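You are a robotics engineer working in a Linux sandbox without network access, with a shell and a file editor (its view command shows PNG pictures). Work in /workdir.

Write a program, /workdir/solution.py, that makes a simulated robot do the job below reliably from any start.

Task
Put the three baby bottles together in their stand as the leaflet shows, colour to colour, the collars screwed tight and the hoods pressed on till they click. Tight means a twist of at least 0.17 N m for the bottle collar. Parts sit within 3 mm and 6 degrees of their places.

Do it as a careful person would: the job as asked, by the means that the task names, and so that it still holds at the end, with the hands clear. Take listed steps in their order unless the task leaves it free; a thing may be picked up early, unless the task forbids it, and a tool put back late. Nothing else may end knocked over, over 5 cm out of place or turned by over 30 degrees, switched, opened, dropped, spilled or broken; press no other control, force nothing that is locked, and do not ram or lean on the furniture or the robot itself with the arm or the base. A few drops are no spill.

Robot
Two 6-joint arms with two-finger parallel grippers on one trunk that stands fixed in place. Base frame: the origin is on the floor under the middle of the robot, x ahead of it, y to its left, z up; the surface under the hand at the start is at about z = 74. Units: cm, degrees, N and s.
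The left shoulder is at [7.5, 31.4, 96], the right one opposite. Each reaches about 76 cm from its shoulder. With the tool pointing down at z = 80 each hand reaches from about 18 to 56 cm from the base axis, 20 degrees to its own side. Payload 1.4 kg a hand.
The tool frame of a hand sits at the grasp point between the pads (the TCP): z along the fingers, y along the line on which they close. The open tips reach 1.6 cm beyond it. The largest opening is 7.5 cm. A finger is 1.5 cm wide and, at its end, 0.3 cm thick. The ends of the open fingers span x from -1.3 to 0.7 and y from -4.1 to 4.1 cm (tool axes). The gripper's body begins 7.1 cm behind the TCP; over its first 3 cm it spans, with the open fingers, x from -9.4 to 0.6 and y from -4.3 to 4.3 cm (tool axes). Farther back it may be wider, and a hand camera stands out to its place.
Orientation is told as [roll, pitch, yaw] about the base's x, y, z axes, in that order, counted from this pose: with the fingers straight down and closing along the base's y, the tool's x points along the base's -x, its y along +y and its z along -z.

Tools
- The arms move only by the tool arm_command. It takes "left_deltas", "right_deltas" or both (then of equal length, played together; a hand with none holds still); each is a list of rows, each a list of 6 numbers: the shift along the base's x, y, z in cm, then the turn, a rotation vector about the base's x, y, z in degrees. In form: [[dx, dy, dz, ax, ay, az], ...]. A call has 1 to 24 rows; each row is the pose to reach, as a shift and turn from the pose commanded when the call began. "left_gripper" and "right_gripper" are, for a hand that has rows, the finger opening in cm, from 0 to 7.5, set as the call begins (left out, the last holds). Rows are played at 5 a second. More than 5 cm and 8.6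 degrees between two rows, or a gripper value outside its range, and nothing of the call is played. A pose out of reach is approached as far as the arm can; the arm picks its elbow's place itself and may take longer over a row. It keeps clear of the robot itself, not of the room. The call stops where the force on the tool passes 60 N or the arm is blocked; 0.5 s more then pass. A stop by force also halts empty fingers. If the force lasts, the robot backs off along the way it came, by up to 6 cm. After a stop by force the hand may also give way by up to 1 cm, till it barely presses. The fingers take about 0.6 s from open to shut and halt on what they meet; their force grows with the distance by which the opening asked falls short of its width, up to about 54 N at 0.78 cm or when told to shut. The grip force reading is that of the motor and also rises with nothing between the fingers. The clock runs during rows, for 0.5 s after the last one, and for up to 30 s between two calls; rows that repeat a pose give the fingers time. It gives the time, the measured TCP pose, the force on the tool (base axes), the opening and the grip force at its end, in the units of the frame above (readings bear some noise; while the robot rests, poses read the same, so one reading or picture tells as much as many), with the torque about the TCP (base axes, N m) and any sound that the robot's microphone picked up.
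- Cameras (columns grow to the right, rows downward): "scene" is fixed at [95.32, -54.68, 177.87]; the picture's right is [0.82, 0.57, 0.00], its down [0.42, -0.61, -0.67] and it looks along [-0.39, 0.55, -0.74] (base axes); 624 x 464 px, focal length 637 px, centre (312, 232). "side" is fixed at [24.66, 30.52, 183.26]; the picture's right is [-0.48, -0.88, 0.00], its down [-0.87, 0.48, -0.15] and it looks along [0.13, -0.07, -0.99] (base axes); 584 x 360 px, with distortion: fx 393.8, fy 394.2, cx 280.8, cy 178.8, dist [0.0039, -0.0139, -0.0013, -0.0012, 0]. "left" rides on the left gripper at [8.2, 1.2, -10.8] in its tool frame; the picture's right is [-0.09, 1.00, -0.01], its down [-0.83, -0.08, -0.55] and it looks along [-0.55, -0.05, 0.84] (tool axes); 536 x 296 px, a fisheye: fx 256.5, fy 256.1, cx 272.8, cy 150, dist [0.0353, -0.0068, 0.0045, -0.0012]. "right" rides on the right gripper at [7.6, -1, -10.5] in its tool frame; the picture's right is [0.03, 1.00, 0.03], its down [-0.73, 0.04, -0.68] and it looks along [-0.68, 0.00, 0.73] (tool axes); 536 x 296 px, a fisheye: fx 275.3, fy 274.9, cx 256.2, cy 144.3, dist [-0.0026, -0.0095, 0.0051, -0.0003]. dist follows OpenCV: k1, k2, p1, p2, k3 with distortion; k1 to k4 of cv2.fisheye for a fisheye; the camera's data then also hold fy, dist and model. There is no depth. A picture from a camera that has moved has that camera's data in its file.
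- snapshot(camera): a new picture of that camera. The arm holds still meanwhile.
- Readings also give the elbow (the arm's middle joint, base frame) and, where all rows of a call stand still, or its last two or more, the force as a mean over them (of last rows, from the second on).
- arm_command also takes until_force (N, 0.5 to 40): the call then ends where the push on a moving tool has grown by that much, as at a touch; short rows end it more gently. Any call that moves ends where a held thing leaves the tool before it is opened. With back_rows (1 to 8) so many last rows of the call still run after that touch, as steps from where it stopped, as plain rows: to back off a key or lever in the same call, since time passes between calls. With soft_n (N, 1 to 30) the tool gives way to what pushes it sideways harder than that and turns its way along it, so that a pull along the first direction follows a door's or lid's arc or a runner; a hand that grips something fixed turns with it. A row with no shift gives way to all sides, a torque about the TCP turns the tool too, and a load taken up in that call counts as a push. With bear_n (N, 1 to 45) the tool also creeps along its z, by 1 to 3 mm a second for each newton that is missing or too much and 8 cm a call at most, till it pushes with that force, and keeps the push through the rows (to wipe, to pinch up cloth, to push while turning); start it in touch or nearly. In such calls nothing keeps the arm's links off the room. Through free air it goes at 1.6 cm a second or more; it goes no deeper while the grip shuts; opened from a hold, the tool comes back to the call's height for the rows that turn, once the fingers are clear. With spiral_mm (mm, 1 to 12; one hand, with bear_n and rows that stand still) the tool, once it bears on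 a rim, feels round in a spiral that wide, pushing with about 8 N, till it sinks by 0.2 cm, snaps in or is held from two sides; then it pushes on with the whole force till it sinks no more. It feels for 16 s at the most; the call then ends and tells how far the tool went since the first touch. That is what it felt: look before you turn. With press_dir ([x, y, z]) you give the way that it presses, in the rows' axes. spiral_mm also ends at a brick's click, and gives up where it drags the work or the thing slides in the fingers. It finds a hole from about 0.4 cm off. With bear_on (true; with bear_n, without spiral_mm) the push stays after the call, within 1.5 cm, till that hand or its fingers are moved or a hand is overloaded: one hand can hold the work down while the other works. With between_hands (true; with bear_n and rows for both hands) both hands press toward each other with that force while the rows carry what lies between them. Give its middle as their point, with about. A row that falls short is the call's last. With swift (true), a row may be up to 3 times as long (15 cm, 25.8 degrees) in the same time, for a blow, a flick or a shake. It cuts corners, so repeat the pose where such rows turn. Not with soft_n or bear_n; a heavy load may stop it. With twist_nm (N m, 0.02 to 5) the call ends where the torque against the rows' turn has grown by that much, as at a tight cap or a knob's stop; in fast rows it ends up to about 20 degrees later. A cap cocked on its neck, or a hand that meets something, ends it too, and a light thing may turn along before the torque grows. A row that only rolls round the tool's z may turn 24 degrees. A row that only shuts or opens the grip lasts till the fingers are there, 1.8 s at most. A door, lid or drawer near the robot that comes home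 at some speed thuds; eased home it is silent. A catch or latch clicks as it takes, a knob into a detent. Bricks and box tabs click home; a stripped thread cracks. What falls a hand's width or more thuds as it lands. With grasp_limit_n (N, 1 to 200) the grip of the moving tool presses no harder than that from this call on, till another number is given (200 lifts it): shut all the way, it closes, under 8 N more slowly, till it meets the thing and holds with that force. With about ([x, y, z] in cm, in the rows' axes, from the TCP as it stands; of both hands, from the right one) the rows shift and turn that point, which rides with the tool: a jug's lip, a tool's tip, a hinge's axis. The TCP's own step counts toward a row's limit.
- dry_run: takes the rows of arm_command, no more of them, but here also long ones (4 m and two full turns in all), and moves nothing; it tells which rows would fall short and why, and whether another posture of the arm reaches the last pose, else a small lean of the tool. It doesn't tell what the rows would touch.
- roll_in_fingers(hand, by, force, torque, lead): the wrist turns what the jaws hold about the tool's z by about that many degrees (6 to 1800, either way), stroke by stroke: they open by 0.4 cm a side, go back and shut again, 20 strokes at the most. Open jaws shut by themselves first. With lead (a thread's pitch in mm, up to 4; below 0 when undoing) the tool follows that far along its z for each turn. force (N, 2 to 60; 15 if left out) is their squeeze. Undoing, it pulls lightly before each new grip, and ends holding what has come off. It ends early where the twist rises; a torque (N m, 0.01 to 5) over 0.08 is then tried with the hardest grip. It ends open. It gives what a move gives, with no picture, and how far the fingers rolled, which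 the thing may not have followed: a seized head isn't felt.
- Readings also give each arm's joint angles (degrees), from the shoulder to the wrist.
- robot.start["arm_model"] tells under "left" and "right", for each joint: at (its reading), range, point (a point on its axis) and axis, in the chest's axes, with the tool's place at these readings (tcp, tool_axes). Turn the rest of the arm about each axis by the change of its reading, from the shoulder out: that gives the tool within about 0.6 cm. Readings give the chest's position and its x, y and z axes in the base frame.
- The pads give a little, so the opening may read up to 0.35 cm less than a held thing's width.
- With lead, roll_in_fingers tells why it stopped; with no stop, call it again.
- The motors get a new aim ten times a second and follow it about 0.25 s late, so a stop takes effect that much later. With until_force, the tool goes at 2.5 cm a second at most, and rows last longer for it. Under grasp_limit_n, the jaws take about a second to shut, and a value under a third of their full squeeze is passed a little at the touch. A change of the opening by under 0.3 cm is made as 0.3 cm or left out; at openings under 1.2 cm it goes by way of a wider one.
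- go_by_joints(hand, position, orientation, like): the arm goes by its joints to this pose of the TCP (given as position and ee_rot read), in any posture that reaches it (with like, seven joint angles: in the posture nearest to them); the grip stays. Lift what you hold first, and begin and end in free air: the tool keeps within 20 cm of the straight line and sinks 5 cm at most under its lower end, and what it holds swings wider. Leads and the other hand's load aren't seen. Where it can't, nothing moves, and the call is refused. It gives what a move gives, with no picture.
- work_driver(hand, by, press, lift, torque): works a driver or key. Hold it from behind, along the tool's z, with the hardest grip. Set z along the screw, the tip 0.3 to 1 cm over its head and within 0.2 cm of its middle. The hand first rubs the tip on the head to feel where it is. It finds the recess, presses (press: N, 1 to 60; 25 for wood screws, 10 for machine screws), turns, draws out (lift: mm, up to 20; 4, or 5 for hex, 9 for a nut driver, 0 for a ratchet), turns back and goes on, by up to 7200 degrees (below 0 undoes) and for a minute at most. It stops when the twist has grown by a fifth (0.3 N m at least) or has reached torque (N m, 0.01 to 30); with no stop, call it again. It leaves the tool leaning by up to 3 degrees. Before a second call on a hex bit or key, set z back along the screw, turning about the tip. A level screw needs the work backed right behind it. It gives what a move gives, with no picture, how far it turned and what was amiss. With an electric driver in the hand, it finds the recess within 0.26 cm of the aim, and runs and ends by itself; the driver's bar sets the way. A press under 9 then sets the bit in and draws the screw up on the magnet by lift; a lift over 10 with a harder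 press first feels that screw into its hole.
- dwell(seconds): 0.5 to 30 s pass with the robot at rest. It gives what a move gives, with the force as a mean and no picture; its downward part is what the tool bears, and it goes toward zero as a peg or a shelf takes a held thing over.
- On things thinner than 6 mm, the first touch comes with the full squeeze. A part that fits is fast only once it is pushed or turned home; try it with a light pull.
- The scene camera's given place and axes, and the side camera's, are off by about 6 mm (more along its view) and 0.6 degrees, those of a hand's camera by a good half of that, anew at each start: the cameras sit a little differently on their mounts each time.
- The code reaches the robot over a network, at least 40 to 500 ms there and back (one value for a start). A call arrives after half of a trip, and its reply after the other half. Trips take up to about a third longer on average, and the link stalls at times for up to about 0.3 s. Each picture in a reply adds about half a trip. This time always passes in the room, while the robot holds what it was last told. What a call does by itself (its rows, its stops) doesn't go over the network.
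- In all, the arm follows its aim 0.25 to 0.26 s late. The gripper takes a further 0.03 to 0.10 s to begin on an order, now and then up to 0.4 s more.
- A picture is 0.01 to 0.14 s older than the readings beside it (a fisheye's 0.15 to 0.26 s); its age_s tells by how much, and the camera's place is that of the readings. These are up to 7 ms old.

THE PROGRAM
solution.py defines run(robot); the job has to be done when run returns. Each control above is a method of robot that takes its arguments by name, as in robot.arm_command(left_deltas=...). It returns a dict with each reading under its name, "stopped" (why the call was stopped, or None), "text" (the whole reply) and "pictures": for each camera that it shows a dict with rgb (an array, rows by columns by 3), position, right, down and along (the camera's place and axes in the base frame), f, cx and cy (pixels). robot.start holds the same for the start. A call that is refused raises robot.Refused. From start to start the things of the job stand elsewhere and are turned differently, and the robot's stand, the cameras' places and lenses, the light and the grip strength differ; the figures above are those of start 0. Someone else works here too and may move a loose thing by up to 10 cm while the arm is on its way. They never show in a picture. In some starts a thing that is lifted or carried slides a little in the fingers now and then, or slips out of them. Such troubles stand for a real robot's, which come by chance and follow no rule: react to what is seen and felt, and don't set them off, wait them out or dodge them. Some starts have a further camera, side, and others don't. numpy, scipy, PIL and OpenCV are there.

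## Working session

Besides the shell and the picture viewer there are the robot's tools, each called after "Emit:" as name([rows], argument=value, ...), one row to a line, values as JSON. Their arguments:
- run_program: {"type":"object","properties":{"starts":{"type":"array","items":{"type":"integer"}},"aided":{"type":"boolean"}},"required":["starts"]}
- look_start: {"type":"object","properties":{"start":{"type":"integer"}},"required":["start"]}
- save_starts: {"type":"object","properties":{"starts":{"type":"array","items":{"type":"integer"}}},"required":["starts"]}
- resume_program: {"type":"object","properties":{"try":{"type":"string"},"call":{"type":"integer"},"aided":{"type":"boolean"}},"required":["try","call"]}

Start 0 reads:
t: 0.0
left_position: [22.73, 50.48, 96.48]
left_ee_rot: [0.7, 0.7, 0.2]
left_force: [-0.3, 0.4, 0.5]
left_moment: [0.04, 0.01, 0.02]
left_gripper_width: 7.51
left_grip_force: 0.1
left_joint angles: [-43.6, 5.0, 0.0, 102.9, 72.1, 91.0, -43.4]
left_elbow: [9.11, 32.99, 122.32]
right_position: [27.06, -6.74, 101.53]
right_ee_rot: [0.9, -1.8, 0.1]
right_force: [-0.4, 0.1, 0.0]
right_moment: [-0.03, -0.06, -0.04]
right_gripper_width: 7.51
right_grip_force: 0.0
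right_joint angles: [42.7, 14.9, 0.0, 79.3, 83.8, 90.6, 42.6]
right_elbow: [12.49, -23.99, 121.48]
chest position: [-0.0, -0.01, 96.01]
chest axes: [[1.0, 0.0, 0.0], [0.0, 1.0, 0.0], [0.0, 0.0, 1.0]]
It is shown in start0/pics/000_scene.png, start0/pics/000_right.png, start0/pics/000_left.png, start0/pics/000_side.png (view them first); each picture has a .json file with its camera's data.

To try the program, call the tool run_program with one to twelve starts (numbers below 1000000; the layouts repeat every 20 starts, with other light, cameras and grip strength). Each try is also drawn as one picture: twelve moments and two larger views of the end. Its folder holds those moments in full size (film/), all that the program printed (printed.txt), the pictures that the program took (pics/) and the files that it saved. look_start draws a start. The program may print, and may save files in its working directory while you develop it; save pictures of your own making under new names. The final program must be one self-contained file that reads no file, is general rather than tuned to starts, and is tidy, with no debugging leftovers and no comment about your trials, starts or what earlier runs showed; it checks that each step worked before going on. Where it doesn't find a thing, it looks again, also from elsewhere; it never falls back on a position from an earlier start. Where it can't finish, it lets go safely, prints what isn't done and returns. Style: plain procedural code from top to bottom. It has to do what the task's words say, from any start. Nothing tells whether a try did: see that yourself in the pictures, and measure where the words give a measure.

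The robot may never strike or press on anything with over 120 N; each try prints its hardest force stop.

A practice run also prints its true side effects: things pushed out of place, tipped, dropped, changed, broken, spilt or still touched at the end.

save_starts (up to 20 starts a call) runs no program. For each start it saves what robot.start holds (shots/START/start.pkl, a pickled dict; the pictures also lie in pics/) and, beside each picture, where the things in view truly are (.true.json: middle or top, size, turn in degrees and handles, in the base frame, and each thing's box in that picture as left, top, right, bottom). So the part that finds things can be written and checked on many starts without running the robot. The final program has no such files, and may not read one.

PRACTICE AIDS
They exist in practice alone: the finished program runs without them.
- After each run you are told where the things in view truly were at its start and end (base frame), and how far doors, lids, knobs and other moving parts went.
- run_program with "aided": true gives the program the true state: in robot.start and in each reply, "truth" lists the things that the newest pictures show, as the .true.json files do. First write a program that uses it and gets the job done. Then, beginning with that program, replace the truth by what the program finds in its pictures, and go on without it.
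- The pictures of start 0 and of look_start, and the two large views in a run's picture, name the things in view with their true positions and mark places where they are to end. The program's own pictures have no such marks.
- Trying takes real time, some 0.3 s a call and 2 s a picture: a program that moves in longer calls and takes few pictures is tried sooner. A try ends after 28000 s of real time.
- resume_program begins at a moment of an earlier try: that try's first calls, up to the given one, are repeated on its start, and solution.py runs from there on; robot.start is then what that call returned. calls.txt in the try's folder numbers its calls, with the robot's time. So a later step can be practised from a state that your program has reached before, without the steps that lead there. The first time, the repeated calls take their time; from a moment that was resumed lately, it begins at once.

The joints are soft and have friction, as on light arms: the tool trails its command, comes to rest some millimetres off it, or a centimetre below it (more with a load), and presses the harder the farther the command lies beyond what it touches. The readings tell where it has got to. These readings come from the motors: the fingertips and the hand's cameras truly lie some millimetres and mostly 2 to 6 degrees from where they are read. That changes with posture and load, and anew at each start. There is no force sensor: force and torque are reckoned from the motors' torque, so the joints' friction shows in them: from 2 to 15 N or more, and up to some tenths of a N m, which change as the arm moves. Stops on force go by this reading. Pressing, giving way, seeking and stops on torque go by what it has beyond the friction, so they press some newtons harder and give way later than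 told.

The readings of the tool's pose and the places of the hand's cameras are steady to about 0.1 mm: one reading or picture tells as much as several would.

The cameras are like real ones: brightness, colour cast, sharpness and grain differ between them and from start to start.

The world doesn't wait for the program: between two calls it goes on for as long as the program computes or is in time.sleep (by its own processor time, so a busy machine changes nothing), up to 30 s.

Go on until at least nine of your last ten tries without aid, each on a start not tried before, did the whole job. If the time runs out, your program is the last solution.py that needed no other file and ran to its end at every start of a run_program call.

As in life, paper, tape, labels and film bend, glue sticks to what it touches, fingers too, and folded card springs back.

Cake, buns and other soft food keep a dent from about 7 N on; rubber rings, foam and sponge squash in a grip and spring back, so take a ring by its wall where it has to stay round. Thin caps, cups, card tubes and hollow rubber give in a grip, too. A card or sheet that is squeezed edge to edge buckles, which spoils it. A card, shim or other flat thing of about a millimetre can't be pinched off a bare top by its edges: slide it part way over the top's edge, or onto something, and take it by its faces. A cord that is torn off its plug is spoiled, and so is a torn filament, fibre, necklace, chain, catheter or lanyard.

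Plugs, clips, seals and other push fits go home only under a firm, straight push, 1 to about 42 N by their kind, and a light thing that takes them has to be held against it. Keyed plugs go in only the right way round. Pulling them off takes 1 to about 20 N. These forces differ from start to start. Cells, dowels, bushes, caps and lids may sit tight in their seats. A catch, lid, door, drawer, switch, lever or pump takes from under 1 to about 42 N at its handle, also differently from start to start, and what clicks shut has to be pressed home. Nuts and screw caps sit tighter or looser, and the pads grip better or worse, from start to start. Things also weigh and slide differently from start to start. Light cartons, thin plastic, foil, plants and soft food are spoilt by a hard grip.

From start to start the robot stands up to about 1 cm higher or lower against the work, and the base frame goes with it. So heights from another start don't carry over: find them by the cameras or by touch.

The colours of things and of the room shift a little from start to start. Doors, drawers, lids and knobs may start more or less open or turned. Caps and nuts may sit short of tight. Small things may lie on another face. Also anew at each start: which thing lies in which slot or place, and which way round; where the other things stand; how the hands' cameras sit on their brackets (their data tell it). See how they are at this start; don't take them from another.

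```bash
cd /workdir; ls -laR . | head -50; nproc; free -g; python3 -c "import numpy, scipy, cv2, PIL; print(numpy.__version__, scipy.__version__, cv2.__version__, PIL.__version__)"; python3 --version; pip list 2>/dev/null
```

```text
.:
total 16
drwxr-xr-x  4 agent agent 4096 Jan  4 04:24 .
drwxr-xr-x 22 root  root  4096 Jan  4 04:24 ..
drwxr-xr-x  2 agent agent 4096 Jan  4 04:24 pics
drwxr-xr-x  3 agent agent 4096 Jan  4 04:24 start0

./pics:
total 8
drwxr-xr-x 2 agent agent 4096 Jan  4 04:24 .
drwxr-xr-x 4 agent agent 4096 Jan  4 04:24 ..

./start0:
total 12
drwxr-xr-x 3 agent agent 4096 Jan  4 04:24 .
drwxr-xr-x 4 agent agent 4096 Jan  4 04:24 ..
drwxr-xr-x 2 agent agent 4096 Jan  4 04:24 pics

./start0/pics:
total 1288
drwxr-xr-x 2 agent agent   4096 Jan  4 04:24 .
drwxr-xr-x 3 agent agent   4096 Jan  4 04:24 ..
-rw-r--r-- 1 agent agent    272 Jan  1  1970 000_left.json
-rw-r--r-- 1 agent agent 240621 Jan  1  1970 000_left.png
-rw-r--r-- 1 agent agent    275 Jan  1  1970 000_right.json
-rw-r--r-- 1 agent agent 259456 Jan  1  1970 000_right.png
-rw-r--r-- 1 agent agent    194 Jan  1  1970 000_scene.json
-rw-r--r-- 1 agent agent 454063 Jan  1  1970 000_scene.png
-rw-r--r-- 1 agent agent    275 Jan  1  1970 000_side.json
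-rw-r--r-- 1 agent agent 332153 Jan  1  1970 000_side.png
2
               total        used        free      shared  buff/cache   available
Mem:               3           0           3           0           0           3
Swap:              0           0           0
2.3.5 1.16.1 4.12.0 12.3.0
Python 3.13.15
```

View /workdir/start0/pics/000_scene.png

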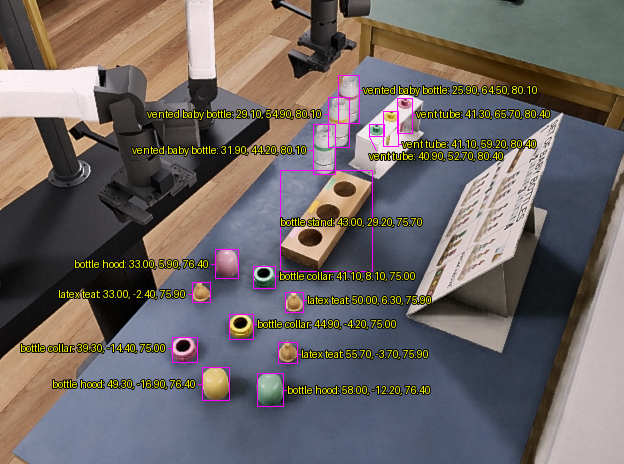

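View /workdir/start0/pics/000_right.png

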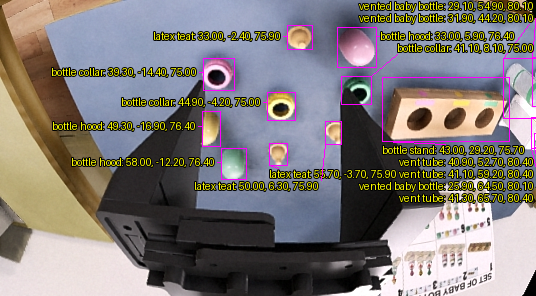

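View /workdir/start0/pics/000_left.png

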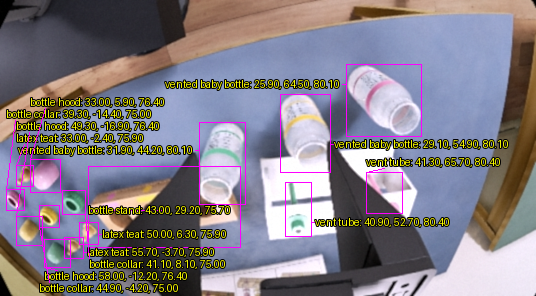

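View /workdir/start0/pics/000_side.png

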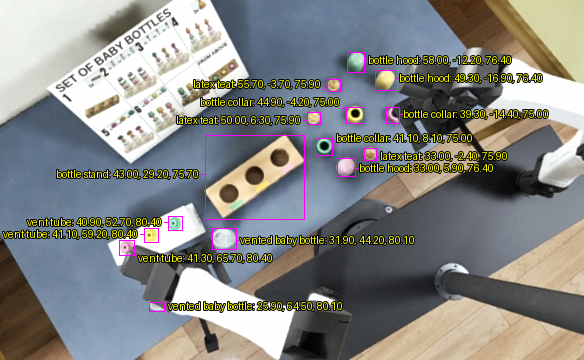

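Emit:
save_starts(starts=[0,1,2,3,4,5,6,7,8,9,10,11,12,13,14,15,16,17,18,19])

```text
shots/0: start.pkl, pics/000_scene.true.json, pics/000_right.true.json, pics/000_left.true.json, pics/000_side.true.json
shots/1: start.pkl, pics/000_scene.true.json, pics/000_right.true.json, pics/000_left.true.json, pics/000_side.true.json
shots/2: start.pkl, pics/000_scene.true.json, pics/000_right.true.json, pics/000_left.true.json, pics/000_side.true.json
shots/3: start.pkl, pics/000_scene.true.json, pics/000_right.true.json, pics/000_left.true.json, pics/000_side.true.json
shots/4: start.pkl, pics/000_scene.true.json, pics/000_right.true.json, pics/000_left.true.json, pics/000_side.true.json
shots/5: start.pkl, pics/000_scene.true.json, pics/000_right.true.json, pics/000_left.true.json, pics/000_side.true.json
shots/6: start.pkl, pics/000_scene.true.json, pics/000_right.true.json, pics/000_left.true.json, pics/000_side.true.json
shots/7: start.pkl, pics/000_scene.true.json, pics/000_right.true.json, pics/000_left.true.json, pics/000_side.true.json
start 8: the simulator could not run this start; take another
shots/9: start.pkl, pics/000_scene.true.json, pics/000_right.true.json, pics/000_left.true.json, pics/000_side.true.json
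shots/10: start.pkl, pics/000_scene.true.json, pics/000_right.true.json, pics/000_left.true.json, pics/000_side.true.json
shots/11: start.pkl, pics/000_scene.true.json, pics/000_right.true.json, pics/000_left.true.json, pics/000_side.true.json
shots/12: start.pkl, pics/000_scene.true.json, pics/000_right.true.json, pics/000_left.true.json, pics/000_side.true.json
shots/13: start.pkl, pics/000_scene.true.json, pics/000_right.true.json, pics/000_left.true.json, pics/000_side.true.json
shots/14: start.pkl, pics/000_scene.true.json, pics/000_right.true.json, pics/000_left.true.json, pics/000_side.true.json
shots/15: start.pkl, pics/000_scene.true.json, pics/000_right.true.json, pics/000_left.true.json, pics/000_side.true.json
shots/16: start.pkl, pics/000_scene.true.json, pics/000_right.true.json, pics/000_left.true.json, pics/000_side.true.json
shots/17: start.pkl, pics/000_scene.true.json, pics/000_right.true.json, pics/000_left.true.json, pics/000_side.true.json
shots/18: start.pkl, pics/000_scene.true.json, pics/000_right.true.json, pics/000_left.true.json, pics/000_side.true.json
shots/19: start.pkl, pics/000_scene.true.json, pics/000_right.true.json, pics/000_left.true.json, pics/000_side.true.json
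```

```bash
cd /workdir; cat start0/pics/*.json; ls -R shots | head -40
```

```text
{"position": [14.57, 51.62, 107.38], "right": [0.0903, 0.9958, 0.0183], "down": [0.8388, -0.086, 0.5376], "along": [0.5369, -0.0332, -0.843], "f": 256.5, "cx": 272.8, "cy": 150.0, "fy": 256.1, "dist": [0.0353, -0.0068, 0.0045, -0.0012], "model": "fisheye", "age_s": 0.216}{"position": [19.08, -7.92, 111.77], "right": [-0.0333, 0.9994, -0.0099], "down": [0.7126, 0.0308, 0.7008], "along": [0.7007, 0.0163, -0.7133], "f": 275.3, "cx": 256.2, "cy": 144.3, "fy": 274.9, "dist": [-0.0026, -0.0095, 0.0051, -0.0003], "model": "fisheye", "age_s": 0.171}{"position": [95.32, -54.68, 177.87], "right": [0.8213, 0.5705, 0.0], "down": [0.421, -0.6061, -0.6749], "along": [-0.385, 0.5543, -0.7379], "f": 637.4, "cx": 312.0, "cy": 232.0, "age_s": 0.067}{"position": [24.66, 30.52, 183.26], "right": [-0.4831, -0.8756, 0.0], "down": [-0.866, 0.4778, -0.1476], "along": [0.1292, -0.0713, -0.989], "f": 393.8, "cx": 280.8, "cy": 178.8, "fy": 394.2, "dist": [0.0039, -0.0139, -0.0013, -0.0012, 0], "model": "radial", "age_s": 0.052}shots:
0
1
10
11
12
13
14
15
16
17
18
19
2
3
4
5
6
7
9

shots/0:
pics
start.pkl

shots/0/pics:
000_left.json
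000_left.png
000_left.true.json
000_right.json
000_right.png
000_right.true.json
000_scene.json
000_scene.png
000_scene.true.json
000_side.json
000_side.png
000_side.true.json

shots/1:
```

```bash
cd /workdir; cat shots/0/pics/000_scene.true.json; echo; python3 -c "
import pickle
d=pickle.load(open('shots/0/start.pkl','rb'))
for k,v in d.items():
    if k=='pictures':
        for c,p in v.items(): print(c,{a:(b.shape if hasattr(b,'shape') and a=='rgb' else b) for a,b in p.items()})
    else: print(k,repr(v))
"
```

```text
{"time_s": 0.0, "things": [{"name": "bottle stand", "centre": [43.0, 29.2, 75.7], "size": [27.0, 9.0, 3.4], "yaw": -83.0, "tilt": 0, "foot_top_z": [74.0, 77.4], "box": [280, 170, 372, 271]}, {"name": "vented baby bottle", "centre": [31.9, 44.2, 80.1], "size": [5.1, 5.1, 12.2], "yaw": -93.0, "tilt": 0, "foot_top_z": [74.0, 86.2], "box": [313, 124, 335, 174]}, {"name": "vent tube", "centre": [40.9, 52.7, 80.4], "size": [3.6, 3.6, 9.9], "yaw": 99.0, "tilt": 0, "foot_top_z": [75.5, 85.4], "box": [369, 124, 384, 136]}, {"name": "latex teat", "centre": [55.7, -3.7, 75.9], "size": [3.6, 3.6, 3.8], "yaw": -58.0, "tilt": 0, "foot_top_z": [74.0, 77.8], "box": [278, 342, 297, 363]}, {"name": "vented baby bottle", "centre": [29.1, 54.9, 80.1], "size": [5.1, 5.1, 12.2], "yaw": -68.0, "tilt": 0, "foot_top_z": [74.0, 86.2], "box": [328, 97, 349, 147]}, {"name": "vent tube", "centre": [41.1, 59.2, 80.4], "size": [3.6, 3.6, 9.9], "yaw": 161.0, "tilt": 0, "foot_top_z": [75.5, 85.4], "box": [383, 111, 398, 146]}, {"name": "latex teat", "centre": [33.0, -2.4, 75.9], "size": [3.6, 3.6, 3.8], "yaw": -85.0, "tilt": 0, "foot_top_z": [74.0, 77.8], "box": [192, 282, 210, 302]}, {"name": "vented baby bottle", "centre": [25.9, 64.5, 80.1], "size": [5.1, 5.1, 12.2], "yaw": -68.0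, "tilt": 0, "foot_top_z": [74.0, 86.2], "box": [338, 75, 359, 123]}, {"name": "vent tube", "centre": [41.3, 65.7, 80.4], "size": [3.6, 3.6, 9.9], "yaw": -18.0, "tilt": 0, "foot_top_z": [75.5, 85.4], "box": [397, 98, 412, 133]}, {"name": "latex teat", "centre": [50.0, 6.3, 75.9], "size": [3.6, 3.6, 3.8], "yaw": -71.0, "tilt": 0, "foot_top_z": [74.0, 77.8], "box": [285, 292, 303, 312]}, {"name": "bottle collar", "centre": [41.1, 8.1, 75.0], "size": [4.6, 4.6, 2.1], "yaw": -64.0, "tilt": 0, "foot_top_z": [74.0, 76.1], "box": [253, 266, 275, 288]}, {"name": "bottle hood", "centre": [58.0, -12.2, 76.4], "size": [4.6, 4.6, 4.8], "yaw": -104.0, "tilt": 0, "foot_top_z": [74.0, 78.8], "box": [257, 373, 283, 406]}, {"name": "bottle collar", "centre": [44.9, -4.2, 75.0], "size": [4.6, 4.6, 2.1], "yaw": -93.0, "tilt": 0, "foot_top_z": [74.0, 76.1], "box": [229, 314, 253, 339]}, {"name": "bottle hood", "centre": [49.3, -16.9, 76.4], "size": [4.6, 4.6, 4.8], "yaw": -123.0, "tilt": 0, "foot_top_z": [74.0, 78.8], "box": [202, 367, 229, 400]}, {"name": "bottle collar", "centre": [39.3, -14.4, 75.0], "size": [4.6, 4.6, 2.1], "yaw": -68.0, "tilt": 0, "foot_top_z": [74.0, 76.1], "box": [172, 337, 197, 362]}, {"name": "bottle hood", "centre": [33.0, 5.9, 76.4], "size": [4.6, 4.6, 4.8], "yaw": -90.0, "tilt": 0, "foot_top_z": [74.0, 78.8], "box": [215, 249, 238, 278]}]}
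stopped None
text 't: 0.0\nleft_position: [22.73, 50.48, 96.48]\nleft_ee_rot: [0.7, 0.7, 0.2]\nleft_force: [-0.3, 0.4, 0.5]\nleft_moment: [0.04, 0.01, 0.02]\nleft_gripper_width: 7.51\nleft_grip_force: 0.1\nleft_joint angles: [-43.6, 5.0, 0.0, 102.9, 72.1, 91.0, -43.4]\nleft_elbow: [9.11, 32.99, 122.32]\nright_position: [27.06, -6.74, 101.53]\nright_ee_rot: [0.9, -1.8, 0.1]\nright_force: [-0.4, 0.1, 0.0]\nright_moment: [-0.03, -0.06, -0.04]\nright_gripper_width: 7.51\nright_grip_force: 0.0\nright_joint angles: [42.7, 14.9, 0.0, 79.3, 83.8, 90.6, 42.6]\nright_elbow: [12.49, -23.99, 121.48]\nchest position: [-0.0, -0.01, 96.01]\nchest axes: [[1.0, 0.0, 0.0], [0.0, 1.0, 0.0], [0.0, 0.0, 1.0]]'
t 0.0
left_position [22.73, 50.48, 96.48]
left_ee_rot [0.7, 0.7, 0.2]
left_force [-0.3, 0.4, 0.5]
left_moment [0.04, 0.01, 0.02]
left_gripper_width 7.51
left_grip_force 0.1
left_joint angles [-43.6, 5.0, 0.0, 102.9, 72.1, 91.0, -43.4]
left_elbow [9.11, 32.99, 122.32]
right_position [27.06, -6.74, 101.53]
right_ee_rot [0.9, -1.8, 0.1]
right_force [-0.4, 0.1, 0.0]
right_moment [-0.03, -0.06, -0.04]
right_gripper_width 7.51
right_grip_force 0.0
right_joint angles [42.7, 14.9, 0.0, 79.3, 83.8, 90.6, 42.6]
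right_elbow [12.49, -23.99, 121.48]
chest position [-0.0, -0.01, 96.01]
chest axes [[1.0, 0.0, 0.0], [0.0, 1.0, 0.0], [0.0, 0.0, 1.0]]
scene {'position': array([ 95.32, -54.68, 177.87]), 'right': array([0.8213, 0.5705, 0.    ]), 'down': array([ 0.421 , -0.6061, -0.6749]), 'along': array([-0.385 ,  0.5543, -0.7379]), 'f': 637.4, 'cx': 312.0, 'cy': 232.0, 'age_s': 0.067, 'rgb': (464, 624, 3)}
right {'position': array([ 19.08,  -7.92, 111.77]), 'right': array([-0.0333,  0.9994, -0.0099]), 'down': array([0.7126, 0.0308, 0.7008]), 'along': array([ 0.7007,  0.0163, -0.7133]), 'f': 275.3, 'cx': 256.2, 'cy': 144.3, 'fy': 274.9, 'dist': array([-0.0026, -0.0095,  0.0051, -0.0003]), 'model': 'fisheye', 'age_s': 0.171, 'rgb': (296, 536, 3)}
left {'position': array([ 14.57,  51.62, 107.38]), 'right': array([0.0903, 0.9958, 0.0183]), 'down': array([ 0.8388, -0.086 ,  0.5376]), 'along': array([ 0.5369, -0.0332, -0.843 ]), 'f': 256.5, 'cx': 272.8, 'cy': 150.0, 'fy': 256.1, 'dist': array([ 0.0353, -0.0068,  0.0045, -0.0012]), 'model': 'fisheye', 'age_s': 0.216, 'rgb': (296, 536, 3)}
side {'position': array([ 24.66,  30.52, 183.26]), 'right': array([-0.4831, -0.8756,  0.    ]), 'down': array([-0.866 ,  0.4778, -0.1476]), 'along': array([ 0.1292, -0.0713, -0.989 ]), 'f': 393.8, 'cx': 280.8, 'cy': 178.8, 'fy': 394.2, 'dist': array([ 0.0039, -0.0139, -0.0013, -0.0012,  0.    ]), 'model': 'radial', 'age_s': 0.052, 'rgb': (360, 584, 3)}
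arm_model {'left': {'at': [-43.6, 5.0, 0.0, 102.93, 72.11, 90.98, -43.39], 'range': [[-148.0, 173.0], [-88.0, 118.0], [0.0, 0.0], [2.0, 175.0], [-88.0, 88.0], [2.0, 178.0], [-118.0, 118.0]], 'point': [[6.0, 30.0, -4.09], [7.45, 31.38, 0.0], [7.45, 31.38, 0.0], [9.12, 32.96, 26.3], [27.33, 50.31, 24.47], [30.19, 53.04, 17.07], [27.29, 50.35, 13.54]], 'axis': [[0.0, 0.0, -1.0], [-0.6896, 0.7242, 0.0], [0.0, 0.0, 0.0], [-0.6896, 0.7242, 0.0], [-0.6896, 0.7242, 0.0], [0.7242, 0.6896, -0.0006], [0.0123, -0.012, 0.9999]], 'slides': [False, False, False, False, False, False, False], 'tcp': [22.73, 50.49, 0.49], 'tool_axes': [[-0.9999, -0.0037, 0.0122], [-0.0035, 0.9999, 0.012], [-0.0123, 0.012, -0.9999]]}, 'right': {'at': [42.73, 14.91, 0.0, 79.3, 83.83, 90.57, 42.62], 'range': [[-148.0, 173.0], [-88.0, 118.0], [0.0, 0.0], [2.0, 175.0], [-88.0, 88.0], [2.0, 178.0], [-118.0, 118.0]], 'point': [[6.0, -30.0, -4.09], [7.47, -28.64, 0.0], [7.47, -28.64, 0.0], [12.46, -24.03, 25.51], [30.73, -7.15, 29.7], [33.81, -4.3, 22.44], [31.03, -6.93, 18.78]], 'axis': [[0.0, 0.0, 1.0], [-0.6786, 0.7345, 0.0], [0.0, 0.0, 0.0], [-0.6786, 0.7345, 0.0], [-0.6786, 0.7345, 0.0], [-0.7341, -0.6782, -0.0343], [0.0319, 0.0159, -0.9994]], 'slides': [False, False, False, False, False, False, False], 'tcp': [27.05, -6.73, 5.54], 'tool_axes': [[-0.9995, -0.0015, -0.032], [-0.002, 0.9999, 0.0159], [0.0319, 0.0159, -0.9994]]}}
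```

```bash
cd /workdir; mkdir -p tmp; python3 -c "
import cv2,numpy as np,glob
ims=[cv2.imread(f'shots/{i}/pics/000_scene.png') for i in range(20) if i!=8]
print([i.shape for i in ims])
for k in range(0,19,6):
    g=[cv2.resize(i,(624,464)) for i in ims[k:k+6]]
    while len(g)<6: g.append(np.zeros_like(g[0]))
    cv2.imwrite(f'tmp/scenes{k//6}.png',np.vstack([np.hstack(g[:3]),np.hstack(g[3:])]))
"
```

```text
[(464, 624, 3), (464, 624, 3), (464, 624, 3), (464, 624, 3), (464, 624, 3), (464, 624, 3), (464, 624, 3), (464, 624, 3), (464, 624, 3), (464, 624, 3), (464, 624, 3), (464, 624, 3), (464, 624, 3), (464, 624, 3), (464, 624, 3), (464, 624, 3), (464, 624, 3), (464, 624, 3), (464, 624, 3)]
```

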